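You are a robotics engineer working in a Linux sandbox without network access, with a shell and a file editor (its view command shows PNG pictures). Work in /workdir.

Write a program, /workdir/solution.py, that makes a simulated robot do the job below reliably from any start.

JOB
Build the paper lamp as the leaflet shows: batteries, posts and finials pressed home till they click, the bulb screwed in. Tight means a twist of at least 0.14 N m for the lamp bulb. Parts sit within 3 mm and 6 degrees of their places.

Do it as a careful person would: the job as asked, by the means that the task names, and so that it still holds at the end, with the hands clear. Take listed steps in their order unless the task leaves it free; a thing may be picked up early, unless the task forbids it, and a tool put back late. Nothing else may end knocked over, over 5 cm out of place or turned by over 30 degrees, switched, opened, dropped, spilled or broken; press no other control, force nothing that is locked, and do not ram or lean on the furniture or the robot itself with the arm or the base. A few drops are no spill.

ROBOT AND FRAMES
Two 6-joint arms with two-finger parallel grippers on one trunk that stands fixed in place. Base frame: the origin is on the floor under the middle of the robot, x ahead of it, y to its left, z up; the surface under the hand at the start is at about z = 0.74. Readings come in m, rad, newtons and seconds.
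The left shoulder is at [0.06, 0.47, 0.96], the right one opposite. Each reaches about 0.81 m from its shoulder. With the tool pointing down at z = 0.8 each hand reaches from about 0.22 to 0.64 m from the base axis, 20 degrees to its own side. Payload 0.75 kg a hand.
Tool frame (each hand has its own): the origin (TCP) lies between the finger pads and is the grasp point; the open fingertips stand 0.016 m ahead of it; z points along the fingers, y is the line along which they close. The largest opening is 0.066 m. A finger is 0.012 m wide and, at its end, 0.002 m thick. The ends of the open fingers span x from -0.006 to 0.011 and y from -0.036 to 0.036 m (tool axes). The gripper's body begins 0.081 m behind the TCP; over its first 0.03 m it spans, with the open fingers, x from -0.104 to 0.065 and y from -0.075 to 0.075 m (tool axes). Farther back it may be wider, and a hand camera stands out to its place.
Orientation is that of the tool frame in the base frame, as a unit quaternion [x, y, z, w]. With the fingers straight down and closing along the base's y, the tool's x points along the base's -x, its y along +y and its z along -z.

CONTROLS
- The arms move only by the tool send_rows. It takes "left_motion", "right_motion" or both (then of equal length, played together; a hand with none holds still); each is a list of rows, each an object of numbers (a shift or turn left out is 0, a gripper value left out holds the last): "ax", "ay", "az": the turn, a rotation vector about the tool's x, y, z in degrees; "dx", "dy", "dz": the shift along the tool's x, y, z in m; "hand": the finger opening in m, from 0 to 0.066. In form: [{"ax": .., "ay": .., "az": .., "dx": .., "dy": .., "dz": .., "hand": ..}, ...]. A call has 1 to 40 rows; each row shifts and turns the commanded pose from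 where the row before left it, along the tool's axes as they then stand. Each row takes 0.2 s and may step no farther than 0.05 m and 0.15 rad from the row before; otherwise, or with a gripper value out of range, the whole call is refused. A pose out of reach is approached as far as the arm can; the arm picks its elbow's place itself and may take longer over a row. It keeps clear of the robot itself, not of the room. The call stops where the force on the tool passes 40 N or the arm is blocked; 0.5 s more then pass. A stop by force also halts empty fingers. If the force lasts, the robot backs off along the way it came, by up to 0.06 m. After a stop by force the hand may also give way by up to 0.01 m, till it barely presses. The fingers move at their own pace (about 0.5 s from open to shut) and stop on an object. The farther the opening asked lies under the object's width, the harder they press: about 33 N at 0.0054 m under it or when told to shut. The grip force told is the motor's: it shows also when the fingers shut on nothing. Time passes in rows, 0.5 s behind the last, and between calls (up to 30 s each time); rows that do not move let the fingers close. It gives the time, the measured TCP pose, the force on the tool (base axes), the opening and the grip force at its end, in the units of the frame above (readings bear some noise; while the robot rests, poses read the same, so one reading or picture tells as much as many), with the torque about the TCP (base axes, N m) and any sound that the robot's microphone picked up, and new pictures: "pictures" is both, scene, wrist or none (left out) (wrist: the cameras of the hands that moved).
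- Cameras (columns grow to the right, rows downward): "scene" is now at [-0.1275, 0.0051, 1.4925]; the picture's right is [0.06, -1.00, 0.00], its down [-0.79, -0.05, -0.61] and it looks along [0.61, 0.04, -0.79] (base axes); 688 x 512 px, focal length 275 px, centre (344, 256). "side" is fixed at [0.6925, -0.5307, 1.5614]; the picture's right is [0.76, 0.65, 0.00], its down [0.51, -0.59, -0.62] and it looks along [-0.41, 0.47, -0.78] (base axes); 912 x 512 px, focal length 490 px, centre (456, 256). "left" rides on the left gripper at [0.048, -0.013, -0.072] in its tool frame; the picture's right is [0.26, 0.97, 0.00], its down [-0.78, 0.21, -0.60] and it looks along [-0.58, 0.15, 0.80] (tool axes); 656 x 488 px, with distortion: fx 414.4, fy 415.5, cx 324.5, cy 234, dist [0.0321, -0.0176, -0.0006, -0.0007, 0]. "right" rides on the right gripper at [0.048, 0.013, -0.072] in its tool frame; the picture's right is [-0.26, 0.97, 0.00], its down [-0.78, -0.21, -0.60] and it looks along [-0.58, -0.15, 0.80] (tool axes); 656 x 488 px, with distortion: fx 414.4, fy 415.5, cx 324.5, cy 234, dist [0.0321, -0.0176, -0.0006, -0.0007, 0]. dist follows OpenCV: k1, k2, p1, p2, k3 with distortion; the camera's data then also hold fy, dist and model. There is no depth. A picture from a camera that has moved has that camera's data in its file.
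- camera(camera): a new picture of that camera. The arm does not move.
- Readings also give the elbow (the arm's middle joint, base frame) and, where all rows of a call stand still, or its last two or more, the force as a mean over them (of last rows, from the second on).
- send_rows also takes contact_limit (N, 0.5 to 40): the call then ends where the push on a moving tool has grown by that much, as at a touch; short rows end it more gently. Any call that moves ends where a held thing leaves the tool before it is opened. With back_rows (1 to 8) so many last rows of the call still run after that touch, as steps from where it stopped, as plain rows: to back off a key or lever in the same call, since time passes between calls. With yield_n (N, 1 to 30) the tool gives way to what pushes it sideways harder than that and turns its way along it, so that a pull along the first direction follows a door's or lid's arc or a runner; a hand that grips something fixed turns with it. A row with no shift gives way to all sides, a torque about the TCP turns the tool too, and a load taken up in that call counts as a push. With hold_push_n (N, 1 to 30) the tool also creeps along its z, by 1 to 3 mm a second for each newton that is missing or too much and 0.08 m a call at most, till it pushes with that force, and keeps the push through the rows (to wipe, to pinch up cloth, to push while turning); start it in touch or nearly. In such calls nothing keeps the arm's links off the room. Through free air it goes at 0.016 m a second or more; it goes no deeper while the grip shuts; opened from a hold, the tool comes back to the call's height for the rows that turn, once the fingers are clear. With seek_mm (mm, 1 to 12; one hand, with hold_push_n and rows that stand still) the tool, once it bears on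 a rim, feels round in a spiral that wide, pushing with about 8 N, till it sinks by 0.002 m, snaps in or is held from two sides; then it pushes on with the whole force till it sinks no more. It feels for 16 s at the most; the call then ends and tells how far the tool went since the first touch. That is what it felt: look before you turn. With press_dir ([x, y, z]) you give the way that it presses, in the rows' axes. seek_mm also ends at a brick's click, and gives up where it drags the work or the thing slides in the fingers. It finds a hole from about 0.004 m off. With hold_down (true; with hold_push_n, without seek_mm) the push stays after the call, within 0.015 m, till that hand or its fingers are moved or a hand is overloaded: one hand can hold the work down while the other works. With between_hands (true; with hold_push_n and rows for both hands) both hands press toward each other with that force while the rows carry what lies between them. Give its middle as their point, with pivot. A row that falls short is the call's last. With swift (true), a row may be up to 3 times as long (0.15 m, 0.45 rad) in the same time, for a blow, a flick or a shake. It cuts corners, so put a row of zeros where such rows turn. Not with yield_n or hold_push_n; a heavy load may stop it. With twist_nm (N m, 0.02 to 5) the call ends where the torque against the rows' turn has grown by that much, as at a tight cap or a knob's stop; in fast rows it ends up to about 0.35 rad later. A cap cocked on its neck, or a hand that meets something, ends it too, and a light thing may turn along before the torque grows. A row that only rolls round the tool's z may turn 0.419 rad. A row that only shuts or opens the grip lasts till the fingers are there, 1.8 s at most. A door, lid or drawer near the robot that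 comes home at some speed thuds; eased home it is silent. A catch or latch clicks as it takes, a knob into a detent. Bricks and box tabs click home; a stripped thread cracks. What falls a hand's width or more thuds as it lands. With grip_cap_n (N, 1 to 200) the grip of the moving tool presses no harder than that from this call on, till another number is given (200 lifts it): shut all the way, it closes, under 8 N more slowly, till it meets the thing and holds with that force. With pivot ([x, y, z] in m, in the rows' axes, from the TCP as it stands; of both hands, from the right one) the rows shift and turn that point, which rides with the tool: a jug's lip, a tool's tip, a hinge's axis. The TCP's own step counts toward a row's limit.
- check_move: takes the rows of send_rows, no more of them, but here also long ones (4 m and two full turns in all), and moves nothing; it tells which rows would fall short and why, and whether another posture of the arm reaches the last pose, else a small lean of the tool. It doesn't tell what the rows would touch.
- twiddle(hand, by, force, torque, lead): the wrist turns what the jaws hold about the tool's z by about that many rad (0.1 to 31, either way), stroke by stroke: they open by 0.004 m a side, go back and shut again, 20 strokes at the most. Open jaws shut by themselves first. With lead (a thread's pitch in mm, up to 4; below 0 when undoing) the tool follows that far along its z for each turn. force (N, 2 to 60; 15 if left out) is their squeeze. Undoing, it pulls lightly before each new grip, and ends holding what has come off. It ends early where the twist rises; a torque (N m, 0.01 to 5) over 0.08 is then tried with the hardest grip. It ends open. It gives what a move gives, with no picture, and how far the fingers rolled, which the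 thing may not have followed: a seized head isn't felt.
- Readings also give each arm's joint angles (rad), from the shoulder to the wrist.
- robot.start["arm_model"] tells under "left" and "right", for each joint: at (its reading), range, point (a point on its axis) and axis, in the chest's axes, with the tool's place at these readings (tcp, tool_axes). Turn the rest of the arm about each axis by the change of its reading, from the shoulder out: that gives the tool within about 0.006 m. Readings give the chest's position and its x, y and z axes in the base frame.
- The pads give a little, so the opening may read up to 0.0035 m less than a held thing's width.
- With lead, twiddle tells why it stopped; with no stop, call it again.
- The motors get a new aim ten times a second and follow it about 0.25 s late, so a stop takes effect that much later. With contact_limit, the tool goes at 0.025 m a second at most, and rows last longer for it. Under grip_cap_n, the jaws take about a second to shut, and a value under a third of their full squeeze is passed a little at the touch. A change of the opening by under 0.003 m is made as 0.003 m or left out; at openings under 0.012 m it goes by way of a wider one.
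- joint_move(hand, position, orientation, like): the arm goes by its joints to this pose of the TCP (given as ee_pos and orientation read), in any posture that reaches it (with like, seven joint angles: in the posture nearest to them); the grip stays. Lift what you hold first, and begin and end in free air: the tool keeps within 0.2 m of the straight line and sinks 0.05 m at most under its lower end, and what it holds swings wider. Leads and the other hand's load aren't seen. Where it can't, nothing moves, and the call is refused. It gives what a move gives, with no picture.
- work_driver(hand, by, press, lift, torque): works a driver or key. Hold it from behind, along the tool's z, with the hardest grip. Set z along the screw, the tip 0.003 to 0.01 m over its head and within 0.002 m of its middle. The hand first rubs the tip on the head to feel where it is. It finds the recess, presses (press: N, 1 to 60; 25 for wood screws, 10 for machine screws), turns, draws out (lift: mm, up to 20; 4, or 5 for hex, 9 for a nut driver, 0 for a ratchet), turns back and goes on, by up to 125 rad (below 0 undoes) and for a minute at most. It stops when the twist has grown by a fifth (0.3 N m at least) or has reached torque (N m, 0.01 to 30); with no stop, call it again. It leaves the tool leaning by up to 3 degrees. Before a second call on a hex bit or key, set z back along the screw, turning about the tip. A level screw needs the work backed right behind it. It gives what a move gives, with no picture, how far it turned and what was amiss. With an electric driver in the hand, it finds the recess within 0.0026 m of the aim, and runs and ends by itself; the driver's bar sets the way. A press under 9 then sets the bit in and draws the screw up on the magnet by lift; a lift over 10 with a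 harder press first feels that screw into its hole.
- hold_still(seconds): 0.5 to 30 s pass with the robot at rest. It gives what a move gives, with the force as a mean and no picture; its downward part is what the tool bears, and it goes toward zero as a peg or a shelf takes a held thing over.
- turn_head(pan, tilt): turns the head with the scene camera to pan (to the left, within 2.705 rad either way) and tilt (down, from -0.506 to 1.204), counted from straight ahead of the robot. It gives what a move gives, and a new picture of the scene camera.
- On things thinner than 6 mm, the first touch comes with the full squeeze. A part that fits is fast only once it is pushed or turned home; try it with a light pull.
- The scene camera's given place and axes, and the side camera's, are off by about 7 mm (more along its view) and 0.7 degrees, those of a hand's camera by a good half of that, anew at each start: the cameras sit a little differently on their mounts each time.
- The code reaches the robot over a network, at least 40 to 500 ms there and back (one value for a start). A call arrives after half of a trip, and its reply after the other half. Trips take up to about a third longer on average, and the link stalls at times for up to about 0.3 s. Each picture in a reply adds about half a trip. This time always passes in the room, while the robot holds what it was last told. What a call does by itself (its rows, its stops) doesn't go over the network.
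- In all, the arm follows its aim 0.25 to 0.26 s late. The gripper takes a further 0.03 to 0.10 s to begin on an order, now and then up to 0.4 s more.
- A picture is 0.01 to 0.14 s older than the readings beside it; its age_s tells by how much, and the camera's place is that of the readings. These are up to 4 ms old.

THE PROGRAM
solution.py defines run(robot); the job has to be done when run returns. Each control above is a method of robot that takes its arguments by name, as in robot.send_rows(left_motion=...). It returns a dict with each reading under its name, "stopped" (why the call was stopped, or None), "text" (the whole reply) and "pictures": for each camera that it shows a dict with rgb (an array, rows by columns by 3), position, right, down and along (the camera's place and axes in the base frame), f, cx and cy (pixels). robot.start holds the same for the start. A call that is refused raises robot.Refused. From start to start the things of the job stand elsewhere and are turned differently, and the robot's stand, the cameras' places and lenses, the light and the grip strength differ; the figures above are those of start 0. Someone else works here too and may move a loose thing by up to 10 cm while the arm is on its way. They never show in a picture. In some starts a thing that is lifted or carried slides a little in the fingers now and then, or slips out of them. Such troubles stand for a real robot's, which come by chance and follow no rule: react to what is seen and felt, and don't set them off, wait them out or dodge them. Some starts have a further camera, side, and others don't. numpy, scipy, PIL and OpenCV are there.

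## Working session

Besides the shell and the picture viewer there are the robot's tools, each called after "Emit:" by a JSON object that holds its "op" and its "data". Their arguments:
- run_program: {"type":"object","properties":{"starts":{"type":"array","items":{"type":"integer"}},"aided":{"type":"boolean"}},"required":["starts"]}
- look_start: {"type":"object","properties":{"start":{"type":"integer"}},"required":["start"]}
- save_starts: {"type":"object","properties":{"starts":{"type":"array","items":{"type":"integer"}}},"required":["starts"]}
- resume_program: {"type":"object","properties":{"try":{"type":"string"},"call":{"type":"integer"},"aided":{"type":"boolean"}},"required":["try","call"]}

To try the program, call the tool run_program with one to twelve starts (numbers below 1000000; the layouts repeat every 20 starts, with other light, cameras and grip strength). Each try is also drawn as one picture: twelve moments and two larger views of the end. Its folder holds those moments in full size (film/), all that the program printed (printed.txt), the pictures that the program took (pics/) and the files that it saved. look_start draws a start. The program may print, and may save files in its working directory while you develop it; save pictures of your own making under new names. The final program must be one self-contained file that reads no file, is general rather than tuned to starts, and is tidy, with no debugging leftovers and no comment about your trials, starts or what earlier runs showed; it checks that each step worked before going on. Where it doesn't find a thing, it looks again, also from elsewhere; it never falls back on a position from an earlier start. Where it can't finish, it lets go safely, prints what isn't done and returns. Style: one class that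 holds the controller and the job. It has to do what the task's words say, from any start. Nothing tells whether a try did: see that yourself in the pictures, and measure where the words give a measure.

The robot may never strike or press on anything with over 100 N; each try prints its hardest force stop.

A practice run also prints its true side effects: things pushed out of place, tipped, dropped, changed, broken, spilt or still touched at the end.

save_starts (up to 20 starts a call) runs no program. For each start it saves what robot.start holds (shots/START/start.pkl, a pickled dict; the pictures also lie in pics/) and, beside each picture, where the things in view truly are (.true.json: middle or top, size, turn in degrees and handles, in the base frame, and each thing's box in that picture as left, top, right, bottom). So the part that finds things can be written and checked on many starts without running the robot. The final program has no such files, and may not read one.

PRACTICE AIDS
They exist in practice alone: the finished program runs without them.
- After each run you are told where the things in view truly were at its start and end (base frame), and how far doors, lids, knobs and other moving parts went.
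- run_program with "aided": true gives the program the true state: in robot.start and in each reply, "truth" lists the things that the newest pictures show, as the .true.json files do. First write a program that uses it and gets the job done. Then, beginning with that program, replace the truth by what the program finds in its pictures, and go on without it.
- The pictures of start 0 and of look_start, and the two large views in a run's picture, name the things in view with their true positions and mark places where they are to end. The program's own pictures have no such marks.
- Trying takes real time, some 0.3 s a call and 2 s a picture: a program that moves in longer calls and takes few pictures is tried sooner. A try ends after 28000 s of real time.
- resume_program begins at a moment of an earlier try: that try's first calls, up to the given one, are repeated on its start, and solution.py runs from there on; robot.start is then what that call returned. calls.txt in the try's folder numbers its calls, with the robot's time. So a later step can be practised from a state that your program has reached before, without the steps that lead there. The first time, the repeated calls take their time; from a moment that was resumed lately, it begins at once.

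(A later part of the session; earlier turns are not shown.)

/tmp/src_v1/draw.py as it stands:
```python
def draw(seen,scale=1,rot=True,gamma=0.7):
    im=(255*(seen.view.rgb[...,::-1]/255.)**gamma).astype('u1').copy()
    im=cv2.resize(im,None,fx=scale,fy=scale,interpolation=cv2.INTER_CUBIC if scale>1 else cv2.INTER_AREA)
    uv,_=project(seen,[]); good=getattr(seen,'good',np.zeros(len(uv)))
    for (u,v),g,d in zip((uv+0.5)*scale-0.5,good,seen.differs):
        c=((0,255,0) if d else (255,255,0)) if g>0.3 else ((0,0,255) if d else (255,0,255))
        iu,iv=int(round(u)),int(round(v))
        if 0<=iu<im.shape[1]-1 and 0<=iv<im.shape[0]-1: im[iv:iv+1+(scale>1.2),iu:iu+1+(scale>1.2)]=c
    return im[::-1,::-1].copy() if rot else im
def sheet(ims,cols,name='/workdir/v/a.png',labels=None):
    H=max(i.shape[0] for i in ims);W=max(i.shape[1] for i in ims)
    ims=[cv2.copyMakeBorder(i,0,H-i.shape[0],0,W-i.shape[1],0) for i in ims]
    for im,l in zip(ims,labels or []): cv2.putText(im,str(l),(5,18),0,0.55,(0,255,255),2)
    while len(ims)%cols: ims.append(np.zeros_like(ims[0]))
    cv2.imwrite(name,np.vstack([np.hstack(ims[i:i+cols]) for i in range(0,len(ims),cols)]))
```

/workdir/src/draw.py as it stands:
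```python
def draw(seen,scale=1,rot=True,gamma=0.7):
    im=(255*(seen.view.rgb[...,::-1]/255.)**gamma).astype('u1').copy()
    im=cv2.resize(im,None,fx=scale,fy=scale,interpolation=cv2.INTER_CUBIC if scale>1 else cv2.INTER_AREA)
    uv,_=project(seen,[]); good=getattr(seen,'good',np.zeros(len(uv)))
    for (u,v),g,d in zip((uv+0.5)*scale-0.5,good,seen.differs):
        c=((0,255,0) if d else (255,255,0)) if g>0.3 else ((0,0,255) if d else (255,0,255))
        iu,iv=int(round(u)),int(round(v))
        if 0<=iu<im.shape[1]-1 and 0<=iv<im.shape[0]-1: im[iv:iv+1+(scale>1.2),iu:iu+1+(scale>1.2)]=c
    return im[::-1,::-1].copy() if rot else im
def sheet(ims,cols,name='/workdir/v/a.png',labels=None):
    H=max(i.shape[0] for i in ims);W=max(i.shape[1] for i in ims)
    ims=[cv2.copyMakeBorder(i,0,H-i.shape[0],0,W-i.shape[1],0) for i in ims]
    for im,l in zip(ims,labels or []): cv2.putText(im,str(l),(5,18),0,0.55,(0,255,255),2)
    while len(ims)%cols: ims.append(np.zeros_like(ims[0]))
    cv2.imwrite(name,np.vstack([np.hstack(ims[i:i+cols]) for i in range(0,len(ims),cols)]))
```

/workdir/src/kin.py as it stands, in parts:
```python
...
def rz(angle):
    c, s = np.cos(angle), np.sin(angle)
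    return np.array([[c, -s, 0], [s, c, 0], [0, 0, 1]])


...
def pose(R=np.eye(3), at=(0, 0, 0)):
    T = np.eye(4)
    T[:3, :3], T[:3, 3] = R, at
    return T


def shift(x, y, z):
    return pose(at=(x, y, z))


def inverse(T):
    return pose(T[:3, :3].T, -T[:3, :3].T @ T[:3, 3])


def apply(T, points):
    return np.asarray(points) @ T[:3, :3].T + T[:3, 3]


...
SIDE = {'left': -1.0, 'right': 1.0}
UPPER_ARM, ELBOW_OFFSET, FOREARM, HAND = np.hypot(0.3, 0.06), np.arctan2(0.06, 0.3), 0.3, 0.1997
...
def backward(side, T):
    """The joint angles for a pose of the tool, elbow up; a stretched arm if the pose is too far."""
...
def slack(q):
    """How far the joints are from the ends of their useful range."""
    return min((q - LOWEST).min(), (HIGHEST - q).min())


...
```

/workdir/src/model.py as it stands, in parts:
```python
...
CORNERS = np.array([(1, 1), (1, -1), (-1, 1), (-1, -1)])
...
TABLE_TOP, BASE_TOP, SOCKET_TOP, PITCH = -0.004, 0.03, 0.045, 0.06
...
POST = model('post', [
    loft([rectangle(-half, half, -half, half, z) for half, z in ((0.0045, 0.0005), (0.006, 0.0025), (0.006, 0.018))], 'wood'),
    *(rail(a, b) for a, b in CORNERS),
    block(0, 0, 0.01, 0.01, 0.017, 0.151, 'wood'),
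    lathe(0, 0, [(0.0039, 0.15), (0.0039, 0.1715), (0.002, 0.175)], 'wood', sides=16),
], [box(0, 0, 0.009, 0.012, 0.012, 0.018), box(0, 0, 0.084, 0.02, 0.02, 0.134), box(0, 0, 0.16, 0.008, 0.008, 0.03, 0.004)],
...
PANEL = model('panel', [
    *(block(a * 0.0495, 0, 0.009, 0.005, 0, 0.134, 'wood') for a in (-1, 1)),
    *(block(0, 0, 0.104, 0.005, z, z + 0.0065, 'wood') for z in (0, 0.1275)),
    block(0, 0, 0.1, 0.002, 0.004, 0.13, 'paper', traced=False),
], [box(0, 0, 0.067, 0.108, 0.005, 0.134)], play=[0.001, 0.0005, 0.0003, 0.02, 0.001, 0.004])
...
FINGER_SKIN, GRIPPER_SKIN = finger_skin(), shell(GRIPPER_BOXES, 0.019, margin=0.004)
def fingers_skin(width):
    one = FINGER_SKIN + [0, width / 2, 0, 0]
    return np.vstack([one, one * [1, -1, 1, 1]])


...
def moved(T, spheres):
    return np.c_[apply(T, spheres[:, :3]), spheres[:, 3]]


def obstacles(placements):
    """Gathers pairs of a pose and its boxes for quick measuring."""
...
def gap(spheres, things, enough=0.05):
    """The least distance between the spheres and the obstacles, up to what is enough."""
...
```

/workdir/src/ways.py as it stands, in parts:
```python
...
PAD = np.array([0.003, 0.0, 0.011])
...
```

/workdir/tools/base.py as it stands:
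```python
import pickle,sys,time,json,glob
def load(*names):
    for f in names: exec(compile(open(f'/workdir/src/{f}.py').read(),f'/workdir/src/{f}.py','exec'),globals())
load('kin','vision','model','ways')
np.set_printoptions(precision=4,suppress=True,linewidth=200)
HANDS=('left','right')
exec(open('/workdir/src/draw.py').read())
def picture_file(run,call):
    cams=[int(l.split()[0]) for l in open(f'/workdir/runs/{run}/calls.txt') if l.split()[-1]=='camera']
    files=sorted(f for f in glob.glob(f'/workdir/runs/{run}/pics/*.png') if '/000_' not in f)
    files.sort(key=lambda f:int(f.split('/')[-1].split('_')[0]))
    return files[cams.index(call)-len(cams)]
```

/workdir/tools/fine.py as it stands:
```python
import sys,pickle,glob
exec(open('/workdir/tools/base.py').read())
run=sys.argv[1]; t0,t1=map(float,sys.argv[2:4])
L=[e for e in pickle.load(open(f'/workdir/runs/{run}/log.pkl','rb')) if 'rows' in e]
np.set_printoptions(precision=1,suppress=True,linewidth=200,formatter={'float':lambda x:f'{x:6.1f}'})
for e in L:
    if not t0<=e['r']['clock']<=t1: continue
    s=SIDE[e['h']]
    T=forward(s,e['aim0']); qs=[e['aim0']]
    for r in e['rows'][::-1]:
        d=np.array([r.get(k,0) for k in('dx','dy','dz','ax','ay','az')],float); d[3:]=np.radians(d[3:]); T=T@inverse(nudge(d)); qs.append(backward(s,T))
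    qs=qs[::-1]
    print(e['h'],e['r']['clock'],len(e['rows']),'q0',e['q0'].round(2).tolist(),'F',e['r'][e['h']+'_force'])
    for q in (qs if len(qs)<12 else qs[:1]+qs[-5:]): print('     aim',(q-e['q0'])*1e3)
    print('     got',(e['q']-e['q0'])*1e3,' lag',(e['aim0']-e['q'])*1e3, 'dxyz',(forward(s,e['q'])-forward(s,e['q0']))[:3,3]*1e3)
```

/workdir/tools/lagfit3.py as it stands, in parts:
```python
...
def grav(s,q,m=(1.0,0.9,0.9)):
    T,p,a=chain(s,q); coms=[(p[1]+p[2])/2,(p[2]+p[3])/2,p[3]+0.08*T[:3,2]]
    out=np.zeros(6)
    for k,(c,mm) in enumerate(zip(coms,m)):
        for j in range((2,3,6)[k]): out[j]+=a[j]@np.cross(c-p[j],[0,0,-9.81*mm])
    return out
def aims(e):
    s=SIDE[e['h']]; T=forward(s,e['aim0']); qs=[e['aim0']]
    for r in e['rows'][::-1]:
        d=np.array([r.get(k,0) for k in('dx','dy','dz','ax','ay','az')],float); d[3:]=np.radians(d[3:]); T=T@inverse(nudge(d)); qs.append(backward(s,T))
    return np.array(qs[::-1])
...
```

```bash
cd /workdir; python3 tools/fine.py 013_start2 129 138.5; sed -n '/^\[70 128\]/,/^\[82 /p' runs/013_start2/dev.txt | cut -c1-220; cat tools/ocrop.py
```

```text
right 130.2 6 q0 [0.86, 0.89, 1.12, -0.89, 0.8, 1.36] F [4.4, 5.4, 5.6]
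     aim [   3.5   -9.9   -3.7  -10.7   -0.3    7.7]
     aim [   0.4  -18.0   -9.6    6.4    3.0   -2.4]
     aim [   0.4  -10.3   -5.5   13.4    3.4   -2.4]
     aim [   0.4   -5.6   -1.4   20.4    3.8   -2.4]
     aim [   0.4   -1.0    2.6   27.3    4.2   -2.4]
     aim [   0.4   -1.0    2.6   27.3    4.2   -2.4]
     aim [   0.4   -1.0    2.6   27.3    4.2   -2.4]
     got [  -3.5   -0.3    6.8   13.9   -1.9    3.0]  lag [   3.9   -0.7   -4.2   13.5    6.1   -5.4] dxyz [  -1.1   -2.4   -3.6]
right 131.2 1 q0 [0.86, 0.89, 1.13, -0.87, 0.8, 1.37] F [-12.5, -13.6, -0.1]
     aim [   3.9   -0.7   -4.2   13.5    6.1   -5.4]
     aim [   0.4  -27.2  -13.6   -0.7    2.2   -2.4]
     got [  -0.2    1.2   -8.8    6.9    5.0   -7.0]  lag [   0.6  -28.4   -4.9   -7.6   -2.8    4.6] dxyz [   0.7    0.8    1.6]
right 134.0 5 q0 [0.86, 0.89, 1.12, -0.87, 0.81, 1.36] F [-14.9, -17.5, 7.8]
     aim [   1.0  -30.9   -1.1   -7.9   -3.6    5.4]
     aim [   3.5  -11.7  -22.0   -6.1   -2.0    1.1]
     aim [   3.9   -4.4  -22.7  -11.3   -5.5    3.7]
     aim [   4.3    2.9  -23.5  -16.4   -8.9    6.3]
     aim [   4.8   10.4  -24.5  -21.4  -12.1    8.8]
     aim [   4.8   10.4  -24.5  -21.4  -12.1    8.8]
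     got [   3.1    8.6  -18.1  -22.1   -3.8    2.7]  lag [   1.7    1.8   -6.4    0.6   -8.4    6.1] dxyz [   3.5    4.6    3.4]
right 137.1 6 q0 [0.86, 0.9, 1.1, -0.89, 0.8, 1.36] F [1.3, 0.4, 19.3]
     aim [   2.9   -1.3   -2.7   -0.2   -6.3    7.9]
     aim [   0.4   -7.7   -3.5   16.3    3.7   -2.3]
     aim [   0.4    3.5    4.7   33.2    4.8   -2.3]
     aim [   0.4   14.7    9.7   50.0    5.9   -2.3]
     aim [   0.4   25.9   14.6   66.9    7.0   -2.3]
     aim [   0.4   25.9   14.6   66.9    7.0   -2.3]
     aim [   0.4   25.9   14.6   66.9    7.0   -2.3]
     got [  -3.1   -3.8   -2.2   25.0    5.4   -1.2]  lag [   3.5   29.7   16.8   41.9    1.7   -1.1] dxyz [  -0.7   -1.1    0.6]
right 138.3 2 q0 [0.86, 0.9, 1.09, -0.86, 0.81, 1.36] F [1.4, 1.8, -1.3]
     aim [   3.5   29.7   16.8   41.9    1.7   -1.1]
     aim [   1.9    1.4    1.7   20.6    1.9   -1.7]
     aim [   0.4  -26.9  -13.4   -0.7    2.1   -2.3]
     got [   0.2    0.8   -2.0    3.0    0.0   -2.0]  lag [   0.2  -27.7  -11.4   -3.7    2.1   -0.3] dxyz [  -0.1    0.5   -0.1]
[70 128] misfit post [-1.1  0.3 16.7] [0. 6. 0.]
[70 128] misfit post [-1.1  0.3 16.7] [0. 6. 0.]
[71 130] pressed 5 [4.4, 5.4, 5.6] [-0.24, -0.1, -0.17] False
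[74 131] see 20 left [-0.1 -0.   0.   0.1  0.2  0.1] right [-0.  -0.   0.1  0.1  0.3 -1. ] [  0.81 739.88] post [  0.72 150.94] [-0.   0.7 -0.1 14.7  1.4 -1.7]
[74 131] misfit post [-0.1  0.6 14.3] [  1.  15. -13.]
[74 131] misfit post [-0.1  0.6 14.3] [  1.  15. -13.]
[77 134] see 21 left [-0.   0.  -0.   0.3  0.1 -0. ] right [-0.   0.  -0.  -0.1  0.2 -0.2] [  0.81 758.45] post [  0.78 164.33] [-0.1 -0.1  0.1 -1.1  1.5 -0.8]
[78 137] pressed 12 [1.3, 0.4, 19.3] [-0.15, -0.23, 0.1] False
[81 138] see 22 left [-0.   0.1  0.   0.2  0.1 -0. ] right [-0.  -0.  -0.   0.  -0.  -0.2] [  0.82 770.11] post [  0.81 165.88] [ 0.   1.1  0.2 21.6 -0.6 -0.1]
[81 138] misfit post [-5.3  6.1 17.5] [ 27.  33. -15.]
[82 141] pressed 16.8 [7.4, 6.3, 25.1] [-0.2, -0.18, -0.01] False
# ocrop.py cols size zoom run:shot:hand[:du:dv] ... (overlays)
import sys,cv2,numpy as np
exec(open('/workdir/src/draw.py').read())
cols=int(sys.argv[1]); S=int(sys.argv[2]); Z=float(sys.argv[3]); ims=[]; labs=[]
for a in sys.argv[4:]:
    p=a.split(':'); h={'l':'left','r':'right'}[p[2]]
    im=cv2.imread(f'/workdir/runs/{p[0]}/see{int(p[1]):03d}_{h}.jpg'); du,dv=(int(p[3]),int(p[4])) if len(p)>3 else (0,0)
    im=cv2.getRectSubPix(im,(int(S*1.5),int(S*1.5)),(1.5*(331+du),1.5*(254+dv))) if S else im
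    ims.append(cv2.resize(im,None,fx=Z/1.5,fy=Z/1.5,interpolation=cv2.INTER_CUBIC if Z>1.5 else cv2.INTER_AREA)); labs.append(a[4:])
sheet(ims,cols,labels=labs)
```

```bash
cd /workdir; cat > tools/lagfit4.py <<'EOF'
exec(open('/workdir/tools/lagfit3.py').read().split("if __name__")[0])
from scipy.optimize import least_squares
D=[[] for _ in range(6)]
for ri,run in enumerate(sys.argv[1:]):
    L=[e for e in pickle.load(open(f'/workdir/runs/{run}/log.pkl','rb')) if 'rows' in e]
    for h in HANDS:
        s=SIDE[h]
        for e in [e for e in L if e['h']==h][1:]:
            if 'out of reach' in e['r']['text'] or e['r']['stopped']: break
            if sum(not r for r in e['rows'])>=2: continue
            AA=aims(e); g=grav(s,e['q'])
            if len(AA)<3: continue
            for j in range(6):
                d=np.diff(AA[:,j]); d=d[np.abs(d)>1e-5]
                if len(d)<2 or abs(d[-1])>0.04 or (np.sign(d)!=np.sign(d[-1]))[1:].any(): continue
                if (e['q'][j]-e['q0'][j])*np.sign(d[-1])<0.012: continue
                D[j].append((np.sign(d[-1]),g[j],(e['aim0']-e['q'])[j]*1e3,ri*2+(s>0),abs(d[-1])*1e3))
for j in range(6):
    d,g,y,who,v=np.array(D[j]).T
    A=np.c_[np.ones(len(d)),g,d,d*np.abs(g),d*v]
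    x=least_squares(lambda x:np.r_[A@x-y,0.05*x],np.zeros(5),loss='soft_l1',f_scale=2).x
    r=y-A@x
    print(j,len(d),'mid %.1f %+.2f g  half %.1f %+.2f|g| %+.2f v'%tuple(x),'mad',(1.48*np.median(np.abs(r))).round(1),'by arm mid',np.array([np.median(r[who==w]) for w in np.unique(who) if (who==w).sum()>12]),'half',np.array([np.median((r*d)[who==w]) for w in np.unique(who) if (who==w).sum()>12]))
EOF
python3 tools/lagfit4.py 013_start2 013_start5 013_start25 013_start7 013_start8
```

```text
0 200 mid 0.5 -0.00 g  half 1.8 +0.00|g| +0.07 v mad 2.7 by arm mid [  -1.4    1.2    0.3   -0.3    0.6   -0.3] half [   1.1   -0.7   -0.7    0.7    0.4    1.5]
1 198 mid -3.7 -2.63 g  half 8.5 +1.54|g| -0.03 v mad 3.6 by arm mid [   1.8   -0.4   -3.4   -0.8] half [   1.7   -0.5    0.1   -2.3]
2 220 mid 5.4 -3.10 g  half 13.5 -1.60|g| -0.01 v mad 5.9 by arm mid [  -2.9   -0.3    3.5   -0.2    5.7] half [   0.2    0.2   -2.2    0.7    0.5]
3 228 mid 1.1 -8.66 g  half 1.1 +0.73|g| +0.16 v mad 4.1 by arm mid [   0.8    0.0   -2.1   -1.9   -0.8] half [  -0.4   -0.4    0.3    2.0    1.1]
4 230 mid -1.7 -3.42 g  half 3.1 -0.24|g| +0.03 v mad 4.4 by arm mid [  -1.4    1.5   -1.3    0.7    1.3   -2.5] half [   0.5   -1.8    1.5    1.0    1.6   -0.9]
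5 220 mid 0.7 +0.00 g  half 0.3 +0.00|g| +0.15 v mad 6.5 by arm mid [  -2.7    1.6    0.7    0.7] half [  -0.9   -1.3    0.8    3.4]
```

```bash
cd /workdir; cat tools/dry.py tools/dryall.sh; ls shots | tr '\n' ' '; grep -h " kit " runs/01[0-3]*/dev.txt
```

```text
# kinematic dry run from the true places: dry.py START [NCHARS] [dx dy]
import pickle,sys,os,json,glob
K=int(sys.argv[1]); d='/tmp/dry/start'+sys.argv[1]; os.makedirs(d,exist_ok=True); os.chdir(d)
exec(compile(open('/workdir/solution.py').read(),'/workdir/solution.py','exec'))
class Fake:
    class Refused(Exception): pass
    def __init__(s,k):
        s.start=pickle.load(open(f'/workdir/shots/{k}/start.pkl','rb')); s.r={k:v for k,v in s.start.items() if k not in('pictures','arm_model')}; s.r['text']=''
        s.sh={h:shift(0.06,-SIDE[h]*0.47,0.96) for h in SIDE}; s.T={h:forward(SIDE[h],np.delete(s.start[h+'_joint angles'],2)) for h in SIDE}
    def joint_move(s,**k): return dict(s.r)
    def camera(s,camera): return {'pictures':{camera:s.start['pictures'][camera]}}
    def send_rows(s,left_motion=None,right_motion=None,**k):
        for h,rows in(('left',left_motion),('right',right_motion)):
            for r in rows or []:
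                d=np.array([r.get(k,0) for k in('dx','dy','dz','ax','ay','az')],float); d[3:]=np.radians(d[3:]); s.T[h]=s.T[h]@nudge(d); s.r['clock']+=0.2
                if 'hand' in r: s.r[h+'_grip_width']=r['hand'] or s.kind.width
            s.r[h+'_ee_pos']=(s.sh[h]@s.T[h])[:3,3]; s.r[h+'_joint angles']=np.insert(backward(SIDE[h],s.T[h]),2,0)
        s.r['clock']+=0.7
        return dict(s.r)
DEAD_BAND*=0; LAGS*=0; STIFFNESS*=1e6
def look(s,*a,**k): s.robot.r.r['clock']+=0.3*len(a); s.pics=getattr(s,'pics',0)+len(a); s.clicked=True; return Record(good=True)
Dev.look=look; Dev.borne_out=lambda *a:True
og=Dev.grasp
def grasp(s,arm,part,grip): s.robot.r.kind=part.model; return og(s,arm,part,grip)
Dev.grasp=grasp
def survey(s):
    if 'STATE' in os.environ:
        o=Dev.restore(s.robot.r,'/workdir/runs/'+os.environ['STATE']); keep={k:getattr(s,k) for k in('robot','out','berth')}; vars(s).update(vars(o)); vars(s).update(keep)
        for arm in s.arms: arm.lags=LAGS.copy(); arm.anchored=True; arm.aim=arm.joints; s.robot.r.T[arm.name]=forward(arm.side,arm.joints)
        return
    th={}
    for f in glob.glob(f'/workdir/shots/{K}/pics/*.true.json'):
        for t in json.load(open(f))['things']: th[t['name'],tuple(t['centre'])]=t
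    fr=[t for t in th.values() if t['name']=='top frame'][0]['centre']; s.stand=shift(-fr[0],0.22-fr[1],-TABLE_HEIGHT)
    for kind,T in LAYOUT: s.add_part(kind,T.copy(),variances(kind.play))
    s.base=s.parts[0]
    for t in th.values():
        kind={'lamp roof':ROOF,'lamp bulb':BULB,'lamp battery':BATTERY,'brass finial':FINIAL}.get(t['name'])
        if kind:
            yaw=np.radians(t['yaw']); rng=np.random.default_rng(K+len(s.parts)+int(os.environ.get('SEED',0))*100)
            for i in range(50):
                R=rz(yaw if t['tilt']<5 else yaw+rng.choice([-1,1])*np.pi/2 if kind is BATTERY else rng.uniform(0,7))@ry(np.radians(t['tilt']))
                T=pose(R,apply(s.stand,t['centre']))@shift(0,0,-t['size'][2]/2)
                if gap(moved(T,shell(kind.boxes,0.01)),s.without_ground(s.surroundings(s.left,other_arm=False)))>0: break
            s.add_part(kind,T,np.eye(6)*1e-6)
    if s.wanted(): s.add_part(FINIAL,pose(rz(K)@LYING,(0.07,-0.43,0.005)) if K in(3,7,9,14) else shift(0.07,-0.33,0),np.eye(6)*1e-6)
    for arm in s.arms: arm.tool.T=s.tool_at(arm,arm.joints)
    for arm in s.arms: s.park(arm)
Dev.survey=survey
on=Dev.note
Dev.note=lambda s,*a: on(s,*a) if a[0] not in('misfit','closed','at part','pressed') else None
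DRY=True
run(Fake(K))
print(open('dev.txt').read()[-int(sys.argv[2]):])
#!/bin/bash
# dryall.sh "starts" [dx dy]
cd /workdir
echo $1 | tr ' ' '\n' | xargs -P2 -I{} sh -c "python3 tools/dry.py {} 1 $2 $3 >/dev/null 2>&1"
for k in $1; do echo "$k: $(grep -c TAKE /tmp/dry/start$k/dev.txt) takes $(grep -c 'STEP lay' /tmp/dry/start$k/dev.txt) lay $(grep -c 'STEP pass' /tmp/dry/start$k/dev.txt) pass $(grep -c 'no observer' /tmp/dry/start$k/dev.txt) noobs | $(grep -E '^(Trouble|[A-Za-z]*Error)' /tmp/dry/start$k/dev.txt) | $(grep TAKE /tmp/dry/start$k/dev.txt | tail -1 | cut -d' ' -f3-4) | $(tail -1 /tmp/dry/start$k/dev.txt)"; done
0 1 10 11 12 13 14 15 16 17 18 19 2 3 4 5 6 7 8 9 [1 0] kit [0.5044 0.0006 0.7469] 0.8595
[1 0] kit [ 0.4867 -0.0435  0.748 ] 0.8673
[1 0] kit [0.4902 0.0052 0.7516] 0.8757
[1 0] kit [0.5013 0.0095 0.7479] 0.8593
[1 0] kit [ 0.4444 -0.0033  0.7476] 0.7582
[1 0] kit [0.4902 0.0052 0.7516] 0.8767
[1 0] kit [0.4881 0.0006 0.7511] 0.8912
[1 0] kit [0.5013 0.0094 0.7479] 0.8582
[1 0] kit [ 0.4444 -0.0033  0.7476] 0.759
[1 0] kit [ 0.5001 -0.0092  0.7507] 0.8631
```

```bash
cd /workdir; cat > tools/panelreach.py <<'EOF'
exec(open('/workdir/tools/base.py').read())
# grips on a panel that are free at the seat
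seat=PANEL.seats[0]
things=obstacles([(shift(x,y,0.013),POST.boxes) for x,y in CORNERS*PITCH]+[(s,PANEL.boxes) for s in PANEL.seats[1:]])
ok=[]
for n,(bonus,G) in enumerate(PANEL.grips):
    T=seat@G
    room=min(gap(moved(T,moved(shift(*(0.0045*T[2,:3])),fingers_skin(PANEL.opening))),things),gap(moved(T,GRIPPER_SKIN),things))
    if room>0.0025: ok.append(G); print(n,apply(G,PAD)[0].round(3),np.arccos(-G[2,2]).round(1),G[2,0]>0,round(room,4),end=' | ')
print()
def ease(B,kind,grips):
    out=[]
    for seat in kind.seats:
        out.append(max(min(slack(q) if q[2]>ELBOW_OFFSET+0.05 else -1 for h in (0,kind.hover+0.02) for q in [backward(s,inverse(shift(0.06,-s*0.47,0.96))@shift(0,0,h)@B@seat@W@G)]) for s in (-1,1) for W in kind.ways for G in grips))
    return np.array(out)
for x in (0.44,0.49,0.51,0.545,0.59):
  for y in (0,0.05):
    print(x,y,*[ease(pose(rz(t),(x,y,0.749)),PANEL,ok).round(2) for t in (0,0.15,0.3,0.45,-0.3)])
EOF
python3 tools/panelreach.py
```

```text
0 0.015 0.2 False 0.0281 | 1 0.015 0.2 True 0.0281 | 2 0.015 0.3 False 0.022 | 3 0.015 0.3 True 0.0278 | 4 0.015 0.4 False 0.0151 | 5 0.015 0.4 True 0.0275 | 6 0.015 0.5 False 0.0094 | 7 0.015 0.5 True 0.0238 | 8 0.015 0.6 False 0.0044 | 9 0.015 0.6 True 0.0184 | 11 0.015 0.7 True 0.0142 | 13 0.015 0.8 True 0.0104 | 15 0.015 0.9 True 0.0092 | 17 0.015 1.0 True 0.0053 | 19 0.015 1.1 True 0.003 | 21 0.015 1.2 True 0.003 | 23 0.015 1.3 True 0.003 | 24 0.0 0.2 False 0.0306 | 25 0.0 0.2 True 0.0314 | 26 0.0 0.3 False 0.0257 | 27 0.0 0.3 True 0.0265 | 28 0.0 0.4 False 0.0208 | 29 0.0 0.4 True 0.0219 | 30 0.0 0.5 False 0.0169 | 31 0.0 0.5 True 0.017 | 32 0.0 0.6 False 0.0128 | 33 0.0 0.6 True 0.0126 | 34 0.0 0.7 False 0.0102 | 35 0.0 0.7 True 0.01 | 36 0.0 0.8 False 0.0096 | 37 0.0 0.8 True 0.0101 | 38 0.0 0.9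 False 0.0102 | 39 0.0 0.9 True 0.0087 | 40 0.0 1.0 False 0.0064 | 41 0.0 1.0 True 0.0044 | 42 0.0 1.1 False 0.003 | 43 0.0 1.1 True 0.003 | 44 0.0 1.2 False 0.003 | 45 0.0 1.2 True 0.003 | 48 -0.015 0.2 False 0.0243 | 49 -0.015 0.2 True 0.0214 | 50 -0.015 0.3 False 0.0201 | 51 -0.015 0.3 True 0.0182 | 52 -0.015 0.4 False 0.0161 | 53 -0.015 0.4 True 0.0145 | 54 -0.015 0.5 False 0.0127 | 55 -0.015 0.5 True 0.0116 | 56 -0.015 0.6 False 0.0104 | 57 -0.015 0.6 True 0.0101 | 58 -0.015 0.7 False 0.0097 | 59 -0.015 0.7 True 0.0102 | 60 -0.015 0.8 False 0.0102 | 61 -0.015 0.8 True 0.0077 | 62 -0.015 0.9 False 0.0085 | 63 -0.015 0.9 True 0.0056 | 64 -0.015 1.0 False 0.0062 | 66 -0.015 1.1 False 0.0035 | 68 -0.015 1.2 False 0.0035 | 72 -0.028 0.2 False 0.0126 | 73 -0.028 0.2 True 0.0115 | 74 -0.028 0.3 False 0.0113 | 75 -0.028 0.3 True 0.0102 | 76 -0.028 0.4 False 0.0101 | 77 -0.028 0.4 True 0.009 | 78 -0.028 0.5 False 0.0091 | 79 -0.028 0.5 True 0.0078 | 80 -0.028 0.6 False 0.0073 | 81 -0.028 0.6 True 0.0057 | 82 -0.028 0.7 False 0.0053 | 83 -0.028 0.7 True 0.0038 | 84 -0.028 0.8 False 0.0036 | 86 -0.028 0.9 False 0.0026 | 
0.44 0 [0.45 0.7  0.7  0.63] [0.54 0.64 0.67 0.67] [0.49 0.54 0.58 0.67] [0.48 0.51 0.56 0.58] [0.49 0.58 0.54 0.67]
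0.44 0.05 [0.56 0.73 0.56 0.69] [0.61 0.77 0.62 0.66] [0.57 0.68 0.56 0.62] [0.54 0.57 0.46 0.6 ] [0.41 0.65 0.61 0.75]
0.49 0 [0.25 0.63 0.63 0.61] [0.4  0.56 0.61 0.6 ] [0.48 0.44 0.51 0.5 ] [0.38 0.42 0.46 0.43] [0.48 0.51 0.44 0.5 ]
0.49 0.05 [0.37 0.67 0.46 0.68] [0.49 0.7  0.55 0.6 ] [0.54 0.63 0.48 0.57] [0.47 0.52 0.39 0.52] [0.39 0.56 0.54 0.61]
0.51 0 [-1.    0.6   0.6   0.61] [0.32 0.51 0.58 0.55] [0.44 0.41 0.46 0.42] [0.37 0.39 0.41 0.4 ] [0.44 0.46 0.41 0.42]
0.51 0.05 [0.28 0.64 0.42 0.67] [0.42 0.67 0.49 0.61] [0.53 0.59 0.44 0.51] [0.48 0.47 0.35 0.51] [0.34 0.51 0.51 0.55]
0.545 0 [-1.    0.53  0.53  0.5 ] [-1.    0.43  0.52  0.52] [0.32 0.34 0.4  0.43] [0.36 0.33 0.38 0.39] [0.32 0.4  0.34 0.43]
0.545 0.05 [-1.    0.6   0.34  0.6 ] [0.28 0.6  0.42 0.59] [0.41 0.51 0.39 0.49] [0.45 0.39 0.25 0.48] [0.02 0.49 0.45 0.39]
0.59 0 [-1.    0.41  0.41  0.34] [-1.    0.32  0.45  0.42] [-1.    0.17  0.3   0.42] [0.25 0.26 0.27 0.28] [-1.    0.3   0.17  0.42]
0.59 0.05 [-1.    0.52  0.16  0.43] [-1.    0.48  0.32  0.54] [0.12 0.4  0.32 0.5 ] [0.35 0.24 0.18 0.38] [-1.    0.38  0.38  0.34]
```

```bash
cd /workdir; for s in 5 25; do grep -E "stroke|misfit|TRUTH open|regrip|REPLY|anchor" runs/013_start$s/dev.txt | cut -c1-170 | sed 's/lamp //g'; done
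```

```text
[3 4] anchor left [-3.   0.8  5.4  0.8 -1.6 -4. ] [ 8.1  4.1 -7.6 -6.9 -0.9  9. ]
[5 8] anchor right [-3.1 -0.3  0.4 -2.1  5.8 -5. ] [-7.3  0.5 -6.2  5.2  3.4 -9. ]
[68 128] misfit bulb [-0.9  0.  21. ] [-3. -2. -6.]
[72 136] misfit bulb [-1.   2.8 15.8] [ 1.  6. -4.]
[73 138] misfit bulb [ 2.3  0.4 13.2] [ 2. -7. -3.]
[73 138] misfit bulb [ 2.3  0.4 13.2] [ 2. -7. -3.]
[77 141] misfit bulb [0.1 0.2 9.4] [ 5. -2. -2.]
[84 154] regrip right 18 [ 0.      0.5646 -0.8253]
[86 163] TRUTH open bulb [0.49, 0.0, 0.822] -46.0 0 w 0.0515
[87 163] misfit bulb [0.1 0.1 9.3] [ 1. -3.  0.]
[94 180] stroke 22 19 [1.9, 2.4, 16.6] [-0.19, 0.2, -0.2] tool [0.3091 0.1406 0.0282] lag [ -2.9948   7.6128 -13.8823  10.1946  15.5734   2.6213]
[100 188] TRUTH open bulb [0.49, 0.0, 0.822] -150.0 0 w 0.0524
[101 188] misfit bulb [0.1 0.1 8.5] [ 3. -5.  0.]
[108 204] stroke 22 19 [-13.9, -23.9, 14.6] [0.23, 0.04, 0.19] tool [-0.2834  0.0958 -0.0331] lag [ -4.9799  11.1824 -23.5215  18.771   18.4639 -13.1003]
[114 213] TRUTH open bulb [0.489, 0.0, 0.821] 104.0 0 w 0.0524
[115 213] misfit bulb [0.1 0.2 7.9] [ 4. -5.  0.]
[122 228] stroke 22 19 [-12.7, -21.9, 13.9] [0.34, 0.05, 0.2] tool [-0.3737  0.1338  0.0231] lag [ -5.5712  16.9274 -35.3706  19.5406  22.2818 -12.9274]
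[128 237] TRUTH open bulb [0.488, 0.0, 0.82] 1.0 0 w 0.0525
[129 237] misfit bulb [0.1 0.2 7.3] [ 5. -4.  0.]
[135 250] stroke 22 19 [-11.1, -21.4, 13.7] [0.33, -0.13, 0.26] tool [-0.4375 -0.0434 -0.009 ] lag [ -4.5678  10.8768 -21.6407  15.0553  13.13    -4.5384]
[141 259] TRUTH open bulb [0.488, -0.001, 0.819] -103.0 0 w 0.0516
[142 259] misfit bulb [0.1 0.2 6.4] [ 6. -5.  0.]
[148 273] stroke 22 19 [-12.0, -19.7, 14.0] [0.08, -0.13, 0.25] tool [-0.2354 -0.1041 -0.1399] lag [ -4.4472  12.2371 -26.287   17.4978  13.8882 -10.488 ]
[154 282] TRUTH open bulb [0.488, -0.001, 0.819] 153.0 0 w 0.0525
[155 282] misfit bulb [0.1 0.2 5.4] [ 6. -4.  0.]
[162 299] stroke 22 19 [-9.7, -18.8, 13.3] [0.39, -0.05, 0.23] tool [-0.4508  0.0507  0.0408] lag [ -5.1456  10.1299 -21.7745  18.1506  11.0465  -4.1845]
[168 307] TRUTH open bulb [0.488, -0.001, 0.818] 49.0 0 w 0.0524
[169 307] misfit bulb [0.1 0.3 4.5] [ 7. -4.  0.]
[176 322] stroke 22 19 [-14.3, -23.0, 15.6] [0.32, 0.08, 0.18] tool [-0.3402  0.158   0.0224] lag [ -5.5544   7.0478 -16.5278  21.6931  14.0108  -4.7725]
[182 331] TRUTH open bulb [0.486, -0.001, 0.817] -55.0 0 w 0.0515
[183 331] misfit bulb [0.1 0.3 3.6] [ 7. -5.  0.]
[190 348] stroke 22 19 [-11.6, -21.0, 13.8] [0.31, -0.18, 0.23] tool [-0.4154 -0.0937  0.0066] lag [ -4.8935   7.3603 -14.9286  17.6231  11.7638  -4.5183]
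[196 357] TRUTH open bulb [0.486, -0.001, 0.816] -161.0 0 w 0.0516
[197 357] misfit bulb [0.1 0.3 2.7] [ 7. -5.  0.]
[204 372] stroke 22 19 [-11.1, -19.5, 13.7] [0.34, -0.16, 0.21] tool [-0.4226 -0.0705  0.0414] lag [ -5.1616   8.4337 -18.6034  17.6955   8.9347  -8.3526]
[210 381] TRUTH open bulb [0.485, -0.002, 0.815] 96.0 0 w 0.0516
[211 381] misfit bulb [0.1 0.3 1.9] [ 8. -5.  0.]
[218 400] stroke 22 19 [-10.7, -19.3, 15.3] [0.2, -0.28, 0.12] tool [-0.2867 -0.2189  0.0515] lag [ -4.3088  19.8316 -41.0156  18.7714  21.3226  -5.078 ]
[224 408] TRUTH open bulb [0.485, -0.001, 0.814] -8.0 0 w 0.0525
[225 408] misfit bulb [0.1 0.3 1.2] [ 8. -4.  0.]
[232 426] stroke 22 19 [-8.6, -16.6, 9.7] [0.35, -0.25, 0.55] tool [-0.6431 -0.1645 -0.2165] lag [  2.7992   4.1151   5.3254  20.522  -12.4653 -10.7799]
[238 435] TRUTH open bulb [0.487, -0.001, 0.814] -60.0 0 w 0.0525
[239 435] misfit bulb [0.1 0.3 0.7] [ 8. -5.  0.]
[246 452] stroke 22 19 [-10.6, -18.9, 9.3] [0.32, -0.23, 0.62] tool [-0.6523 -0.1599 -0.2977] lag [  0.5824  15.5459 -10.5535  30.899    3.0484 -28.8294]
[252 460] TRUTH open bulb [0.487, -0.001, 0.814] -60.0 0 w 0.0515
[253 460] misfit bulb [0.1 0.3 0.5] [ 7. -4.  0.]
[260 476] stroke 22 19 [-10.1, -18.9, 8.2] [0.39, -0.08, 0.6] tool [-0.6722  0.0123 -0.2578] lag [  1.9545  12.8142   0.2742  22.7136  -3.9485 -16.2169]
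[266 484] TRUTH open bulb [0.487, -0.002, 0.814] -60.0 0 w 0.0515
[267 484] misfit bulb [0.1 0.3 0.5] [ 7. -5.  0.]
[274 503] stroke 22 19 [-9.4, -18.3, 8.1] [0.19, -0.26, 0.54] tool [-0.5092 -0.2138 -0.3005] lag [ -1.0325  16.949   -7.6121  26.6673   4.189  -21.5981]
[280 512] TRUTH open bulb [0.486, -0.002, 0.814] -60.0 0 w 0.0524
[281 512] misfit bulb [0.1 0.3 0.3] [ 7. -5.  0.]
[3 4] anchor left [12.8 -2.3  3.7 -9.1 -1.3 12. ] [ 2.5  1.1 -3.8 -1.9  0.2 -2. ]
[5 7] anchor right [-0.5 -0.8  1.8  3.6  7.4 -7. ] [-1.9 -7.3 -0.3  2.2  2.1 -2. ]
[68 112] misfit bulb [ 0.1 -1.  19.4] [-4.  5.  5.]
[72 118] misfit bulb [-0.9  1.9 15.6] [2. 6. 5.]
[73 120] misfit bulb [ 2.4  0.9 14.1] [-2. -7.  8.]
[73 120] misfit bulb [ 2.4  0.9 14.1] [-2. -7.  8.]
[77 122] misfit bulb [ 0.7 -0.4  9.1] [-2. -5.  5.]
[85 138] regrip right 21 [-0.1667  0.6223 -0.7648]
[87 147] TRUTH open bulb [0.491, 0.001, 0.822] -46.0 0 w 0.0518
[88 147] misfit bulb [-0.   0.2  9.3] [ 0.  1. -0.]
[92 157] stroke 10 21 [-8.5, -18.6, 10.4] [0.26, -0.26, 0.29] tool [-0.4216 -0.2028 -0.0209] lag [-1.9259  8.9117 -5.1052 19.7345  4.7629  5.3055]
[98 165] TRUTH open bulb [0.491, 0.001, 0.822] -162.0 0 w 0.0518
[99 165] misfit bulb [-0.1  0.2  8.5] [ 3.  2. -0.]
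[106 179] stroke 10 21 [-9.6, -17.8, 11.3] [0.21, -0.26, 0.33] tool [-0.4091 -0.2127 -0.0892] lag [-3.3121  3.2269  0.97   22.6133  2.0986  2.2365]
[112 186] TRUTH open bulb [0.491, 0.0, 0.821] 86.0 0 w 0.0518
[113 186] misfit bulb [-0.1  0.3  7.6] [ 3.  2. -0.]
[119 198] stroke 10 21 [-8.6, -17.7, 9.8] [0.27, -0.11, 0.29] tool [-0.4065 -0.0524 -0.0339] lag [-3.5654  4.0443  3.3853 25.4945 -2.4831  0.7599]
[125 206] TRUTH open bulb [0.491, 0.0, 0.82] -29.0 0 w 0.0521
[126 206] misfit bulb [-0.1  0.3  6.7] [ 4.  2. -0.]
[132 219] stroke 10 21 [-8.4, -17.2, 10.6] [0.33, -0.22, 0.34] tool [-0.4966 -0.1603 -0.0233] lag [ -3.6239  -3.0853  20.378   19.6495 -14.6215   6.5348]
[138 226] TRUTH open bulb [0.491, 0.0, 0.819] -144.0 0 w 0.0518
[139 226] misfit bulb [-0.1  0.3  5.8] [ 5.  2. -0.]
[146 236] REPLY right stopped in row 6 (right hand): the held thing left the tool; the commanded pose is now the measured one stopped in row 6 (right hand): the held thin
[146 236] stroke 10 21 [-16.3, -13.9, 1.1] [0.16, -0.02, -0.14] tool [ 0.1227 -0.1558  0.0793] lag [ -387.5638     0.7923    54.9381  1368.5815   -18.455  -2857.3516]
[152 248] TRUTH open bulb [0.49, 0.001, 0.819] -139.0 0 w 0.0521
[153 248] misfit bulb [-0.1  0.4  5.6] [ 5.  2. -0.]
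[160 261] stroke 10 21 [-7.5, -19.8, 6.8] [0.29, -0.24, 0.36] tool [-0.485  -0.1809 -0.0583] lag [ -6.0956 -14.0845  27.0018  17.6609 -20.0744   4.4308]
[166 269] TRUTH open bulb [0.489, 0.001, 0.818] 107.0 0 w 0.0518
[167 269] misfit bulb [-0.1  0.4  4.8] [ 5.  1. -0.]
[174 282] stroke 10 21 [-12.9, -24.0, 9.9] [0.17, -0.14, 0.3] tool [-0.3438 -0.0996 -0.102 ] lag [-5.3375 -1.7991  1.691  22.0103  0.0371 -5.9684]
[180 289] TRUTH open bulb [0.489, 0.001, 0.817] -6.0 0 w 0.0518
[181 289] misfit bulb [-0.1  0.4  4. ] [ 6.  1. -0.]
[188 303] stroke 10 21 [-8.7, -21.0, 9.0] [0.24, -0.12, 0.26] tool [-0.3653 -0.0731 -0.0283] lag [ -5.4913 -16.2752  30.5279  14.9741 -23.4345   8.2885]
[194 310] TRUTH open bulb [0.49, 0.001, 0.816] -122.0 0 w 0.0521
[195 310] misfit bulb [-0.1  0.4  3.3] [ 6.  1. -0.]
[202 323] stroke 10 21 [-11.6, -23.3, 8.8] [0.18, -0.16, 0.27] tool [-0.3322 -0.1222 -0.0747] lag [-7.1179 -8.0488 15.2747 19.7174 -6.4818  2.8541]
[208 331] TRUTH open bulb [0.489, 0.0, 0.815] 125.0 0 w 0.0518
[209 331] misfit bulb [-0.1  0.4  2. ] [ 6.  1. -0.]
[215 343] stroke 10 21 [-10.7, -22.4, 8.6] [0.25, -0.19, 0.27] tool [-0.3889 -0.14   -0.0259] lag [-5.9491 -8.1912 15.973  23.4324 -8.9763  0.1163]
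[221 351] TRUTH open bulb [0.489, 0.0, 0.815] 11.0 0 w 0.0521
[222 351] misfit bulb [-0.1  0.4  1.1] [ 7.  1. -0.]
[229 364] stroke 14 21 [-7.1, -19.9, 6.5] [0.23, 0.01, 0.46] tool [-0.471   0.0548 -0.1995] lag [ -3.7888  -8.6751  24.2956  18.7481 -15.2223  -4.3249]
[235 371] TRUTH open bulb [0.489, 0.0, 0.814] -45.0 0 w 0.0518
[236 371] misfit bulb [-0.1  0.4  0.6] [ 7.  1. -0.]
[243 384] stroke 18 21 [-7.1, -20.1, 5.5] [0.14, -0.15, 0.65] tool [-0.5482 -0.1262 -0.3849] lag [ -2.5226 -14.7844  40.9472  11.3002 -26.3612 -10.0374]
[249 392] TRUTH open bulb [0.488, -0.002, 0.814] -46.0 0 w 0.0518
[250 392] misfit bulb [-0.1  0.4  0.5] [ 7.  1. -0.]
[257 404] stroke 22 21 [-8.2, -21.4, 6.6] [0.23, 0.0, 0.72] tool [-0.6429  0.031  -0.3962] lag [ -4.4096 -11.2047  28.7357  19.3313 -17.5374 -24.335 ]
[263 412] TRUTH open bulb [0.487, -0.003, 0.814] -47.0 0 w 0.0515
[264 412] misfit bulb [-0.1  0.4  0.1] [ 6.  1. -0.]
[271 424] stroke 28 21 [-8.8, -21.5, 8.4] [0.24, 0.05, 0.84] tool [-0.7224  0.0965 -0.4842] lag [ -1.7578 -14.071   31.3405  18.5079 -19.2643 -18.922 ]
[277 432] TRUTH open bulb [0.483, -0.003, 0.814] -56.0 0 w 0.0525
[278 432] misfit bulb [-0.1  0.4 -0.1] [ 7.  0. -0.]
```

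```bash
cd /workdir; grep -E "identify|see " runs/013_start7/dev.txt | head -50 | cut -c1-200; python3 - <<'EOF'
import json,glob
for k in (3,7,9,14):
    th={}
    for f in glob.glob(f'/workdir/shots/{k}/pics/*.true.json'):
        for t in json.load(open(f))['things']:
            if 'finial' in t['name']: th[tuple(t['centre'])]=(t['tilt'],t['yaw'])
    print(k,th)
EOF
```

```text
[13 16] see 1 left [ -4.8   1.2  -1.1   3.4 -26.7 -11.7] [  0.86 827.58]
[13 16] identify roof [ 0.0324 -0.1688  0.0002] [-0.0093 -0.0027  1.    ] 0.9273 0.8077 1
[13 16] identify bulb [-0.1277 -0.0836  0.0201] [ 0.5818  0.8133 -0.0009] 0.8802 0.9737 0.8266
[13 16] identify battery [-0.1834  0.0242  0.007 ] [-0.9157  0.4018  0.001 ] 0.9762 0.943 0.9425
[13 16] identify battery [-0.1973 -0.0589  0.007 ] [ 0.6527  0.7576 -0.0003] 0.9558 0.9191 0.2069
[13 16] identify finial [-0.023  -0.2719 -0.0001] [0.0004 0.0016 1.    ] 1 0.7221 0.9948
[13 16] identify finial [ 0.0434 -0.1942  0.    ] [0. 0. 1.] 0 0.351 0.002415
[15 20] see 2 left [-0.9 -1.3  1.5 -2.3  9.6 -4.6] [  0.82 887.49]
[15 20] identify finial [-0.1352 -0.1188 -0.0001] [-0.0008  0.0002  1.    ] 0.8482 0.8403 0.98
[17 25] see 3 left [ 0.7 -0.5  1.1  0.4 -0.6 -0.5] [  0.82 732.85]
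[19 28] see 4 left [-0.3  0.3  0.2 -1.2 -1.8 -1.3] [   0.84 1034.11]
[19 28] identify battery [-0.1974 -0.0587  0.007 ] [0.663  0.7486 0.0009] 0.8477 0.8796 1
[21 31] see 5 left [-0.4 -0.5 -0.2 -1.7 -0.3 -0.1] [  0.76 945.56]
[23 33] see 6 left [-0.3 -0.3  0.3 -0.1 -0.3 -0.5] [  0.74 893.3 ]
[25 37] see 7 left [-0.6 -0.7  0.3  0.2 -0.3 -0.7] [  0.77 887.17]
[34 50] see 8 right [ -2.3   4.1   0.4  -9.5 -46.9  35.2] [   0.78 1035.02]
[36 54] see 9 right [ 0.5 -3.3  1.7  0.7 -3.5 -2.8] [  0.78 938.09]
[38 60] see 10 right [-0.3  0.3 -0.5  0.4 -2.3  0.6] [  0.87 733.77]
[40 64] see 11 right [-0.6  1.   0.2 -2.5 -2.1 -1.6] [  0.81 969.6 ]
[42 66] see 12 right [ 0.1  0.   0.2 -1.   1.3 -0. ] [   0.78 1069.4 ]
[42 66] identify finial [-0.0654 -0.3619 -0.0001] [-0.0012  0.0002  1.    ] 0.9527 0.7107 0.9717
[42 66] identify finial [-0.1218 -0.4162  0.005 ] [ 0.0134 -0.9999  0.0007] 0.8956 0.5731 1
[44 69] see 13 right [-0.4 -0.2  0.2  0.5 -0.4  0.1] [  0.77 779.6 ]
[46 72] see 14 right [-0.1  0.3 -0.1  0.5  0.8  0.6] [  0.74 662.93]
[49 85] see 15 right [-0.4  0.5 -0.6 -1.  -0.8 -0.3] [  0.63 515.97] post [  0.61 107.13] [ 0.   0.  -0.   0.1  0.1  2.5]
[51 87] see 16 right [-0.2  0.2 -0.  -0.5 -0.1 -0.1] [  0.55 449.01] post [ 0.63 87.43] [-0.  -0.   0.   0.1  0.2  2.5]
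[55 92] see 17 right [-0.4 -0.2 -0.2  0.2 -0.5  0.7] [  0.68 482.68] post [ 0.53 77.34] [-0.1  2.3  0.6 29.4  3.3  1. ]
[61 107] see 18 left [ 0.7 -0.5  0.   0.2 -0.3 -0.6] right [-0.4 -0.3  0.   0.9 -1.  -1. ] [  0.81 832.69] post [  0.77 187.1 ] [ 0.2  1.1 -0.2 26.  -6.4  2.2]
[64 109] see 19 left [ 0.1 -0.1 -0.1 -0.3 -0.2 -0. ] right [ 0.  -0.   0.  -0.   0.1 -0.6] [  0.81 850.84] post [  0.76 193.79] [ 0.   0.  -0.   1.7 -1.3  0.7]
[71 116] see 20 left [ 0.2 -0.1 -0.  -0.2 -0.   0.1] right [-0.2 -0.  -0.2 -0.1 -0.1 -0.2] [  0.81 816.63] post [  0.75 173.19] [ 0.  -0.1  0.   0.9 -0.5  0.7]
[74 119] see 21 left [ 0.1 -0.1 -0.  -0.1 -0.1  0.1] right [ 0.1  0.  -0.   0.1  0.2 -0.4] [  0.82 781.24] post [  0.75 167.87] [ 0.  -0.3  0.6 -6.3 -0.9  0.7]
[78 123] see 22 left [ 0.1  0.  -0.  -0.1 -0.1 -0. ] right [-0.2 -0.  -0.  -0.  -0.2 -0.1] [  0.81 772.84] post [  0.66 156.39] [ 0.1  1.   0.3 20.1 -0.8  0. ]
[83 127] see 23 left [ 0.1  0.  -0.  -0.2 -0.1 -0.1] right [-0.3 -0.  -0.1 -0.2 -0.3  0. ] [  0.87 943.2 ] post [  0.85 259.25] [ 1.4  0.8  0.4  5.9 -9.  -9.1]
[86 144] see 24 left [ 0.9 -0.5  0.2  1.5  1.3  1.3] [  0.64 295.02] post [  0.69 148.62] [ 0.   0.   0.   0.3 -0.3 -0.2]
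[88 146] see 25 left [ 0.   0.  -0.   0.3 -0.4  0.2] [  0.52 207.89] post [  0.37 106.49] [ 0.  -0.  -0.   0.2 -0.1 -0.6]
[94 153] see 26 left [ 0.1 -0.   0.1 -0.   0.   0.5] [  0.64 156.84] post [ 0.63 79.07] [-0.8  0.2 -0.2 -4.2 -1.  -4.6]
[101 169] see 27 left [ 1.2 -0.5  0.4  1.6  3.4  1.8] right [-0.4 -0.2  0.1 -1.6 -1.1  0.1] [  0.85 849.59] post [  0.78 115.72] [-0.2  0.1  0.1  1.8  2.8 -2.7]
[104 171] see 28 left [-0.1 -0.1 -0.   0.1  0.   0.4] right [-0.  -0.1 -0.  -0.3 -0.1  0.2] [  0.88 795.22] post [  0.79 126.78] [-0.   0.1  0.3  0.9  0.8 -0.7]
[113 182] see 29 left [ 0.2 -0.1 -0.   0.1  0.3  0.3] right [-0.1 -0.2 -0.  -0.2  0.   0.4] [  0.86 744.23] post [  0.8  124.15] [-3.   0.1 -0.2 -0.7 64.2 -0.3]
[116 185] see 30 left [ 0.3 -0.1  0.1  0.3 -0.3  0.5] right [-0.   0.   0.  -0.1  0.  -0.1] [  0.79 747.56] post [  0.4  131.61] [  1.3  -0.    0.8  -0.3 -28.7   0.2]
[120 189] see 31 left [-0.  -0.2 -0.1  0.2 -0.1  0.1] right [-0.1 -0.1 -0.  -0.1 -0.1  0.2] [  0.76 675.81] post [  0.19 102.43] [ 1.1  0.  -0.2 -0.2 19.3  0.2]
[122 189] see 32 left [ 0.  -0.   0.   0.1 -0.3  0.1] right [-0.  -0.  -0.  -0.1 -0.1 -0. ] [  0.81 680.77] post [  0.5  100.42] [-4.5 -0.   0.4 -0.5 52.7 -0.6]
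[126 194] see 33 left [ 0.3  0.3  0.1 -0.2  0.4  0.2] right [-0.1 -0.1 -0.1 -0.  -0.3  0. ] [  0.75 668.38] post [  0.18 107.46] [ 0.4 -0.  -0.1 -0.3 13.4  0.1]
[128 194] see 34 left [ 0.1 -0.   0.1  0.   0.1 -0.2] right [-0.  -0.  -0.  -0.1 -0.   0. ] [  0.79 647.53] post [ 0.37 90.97] [-13.4  -0.1  -4.7  -0.8  48.5   0.2]
[133 201] see 35 left [ 0.2 -0.2  0.2  0.3  0.1  0.1] right [-0.  -0.1  0.   0.1  0.2  0. ] [  0.79 929.77] post [ 0.35 98.29] [  2.2   1.3  -0.  -20.3  -3.7  -0.1]
[137 218] see 36 left [ 0.3 -0.3 -0.3  0.9  0.1 -0.4] [  0.56 401.84] post [  0.52 106.89] [ 0.   0.   0.   0.6 -0.2 -0.3]
[139 220] see 37 left [ 0.1 -0.2 -0.   0.1 -0.5  0.1] [  0.5  303.68] post [  0.36 106.03] [ 0.  -0.   0.   0.2 -0.   0.6]
[146 228] see 38 left [ 0.2  0.2  0.1 -0.4  0.2 -0. ] [  0.64 196.78] post [ 0.62 77.6 ] [-0.   0.3 -0.2 -1.7 -2.2 -5.2]
[152 244] see 39 left [ 0.  -0.7 -0.1  2.5  0.2  0. ] right [-0.3  0.3 -0.   0.  -1.6 -0.1] [  0.71 998.97] post [  0.75 143.84] [-0.1  0.1  0.4  1.4  2.5 -1.4]
[155 246] see 40 left [-0.2 -0.2 -0.1  0.5  0.2  0.3] right [ 0.1  0.1  0.   0.1 -0.3  0.2] [   0.76 1120.53] post [  0.84 286.36] [ 0.   0.1 -1.1  1.1  0.7  0.1]
3 {(0.57, -0.348, 0.759): (0, -160.0), (0.623, -0.31, 0.759): (0, 153.0), (0.54, -0.289, 0.759): (0, -13.0)}
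7 {(0.417, -0.27, 0.759): (0, 103.0), (0.374, -0.361, 0.759): (0, 158.0), (0.305, -0.118, 0.759): (0, 164.0)}
9 {(0.475, -0.317, 0.759): (0, 11.0), (0.582, -0.294, 0.759): (0, 131.0), (0.422, -0.343, 0.759): (0, 117.0)}
14 {(0.463, -0.266, 0.759): (0, 112.0), (0.48, -0.349, 0.759): (0, 38.0), (0.476, -0.192, 0.759): (0, -17.0)}
```

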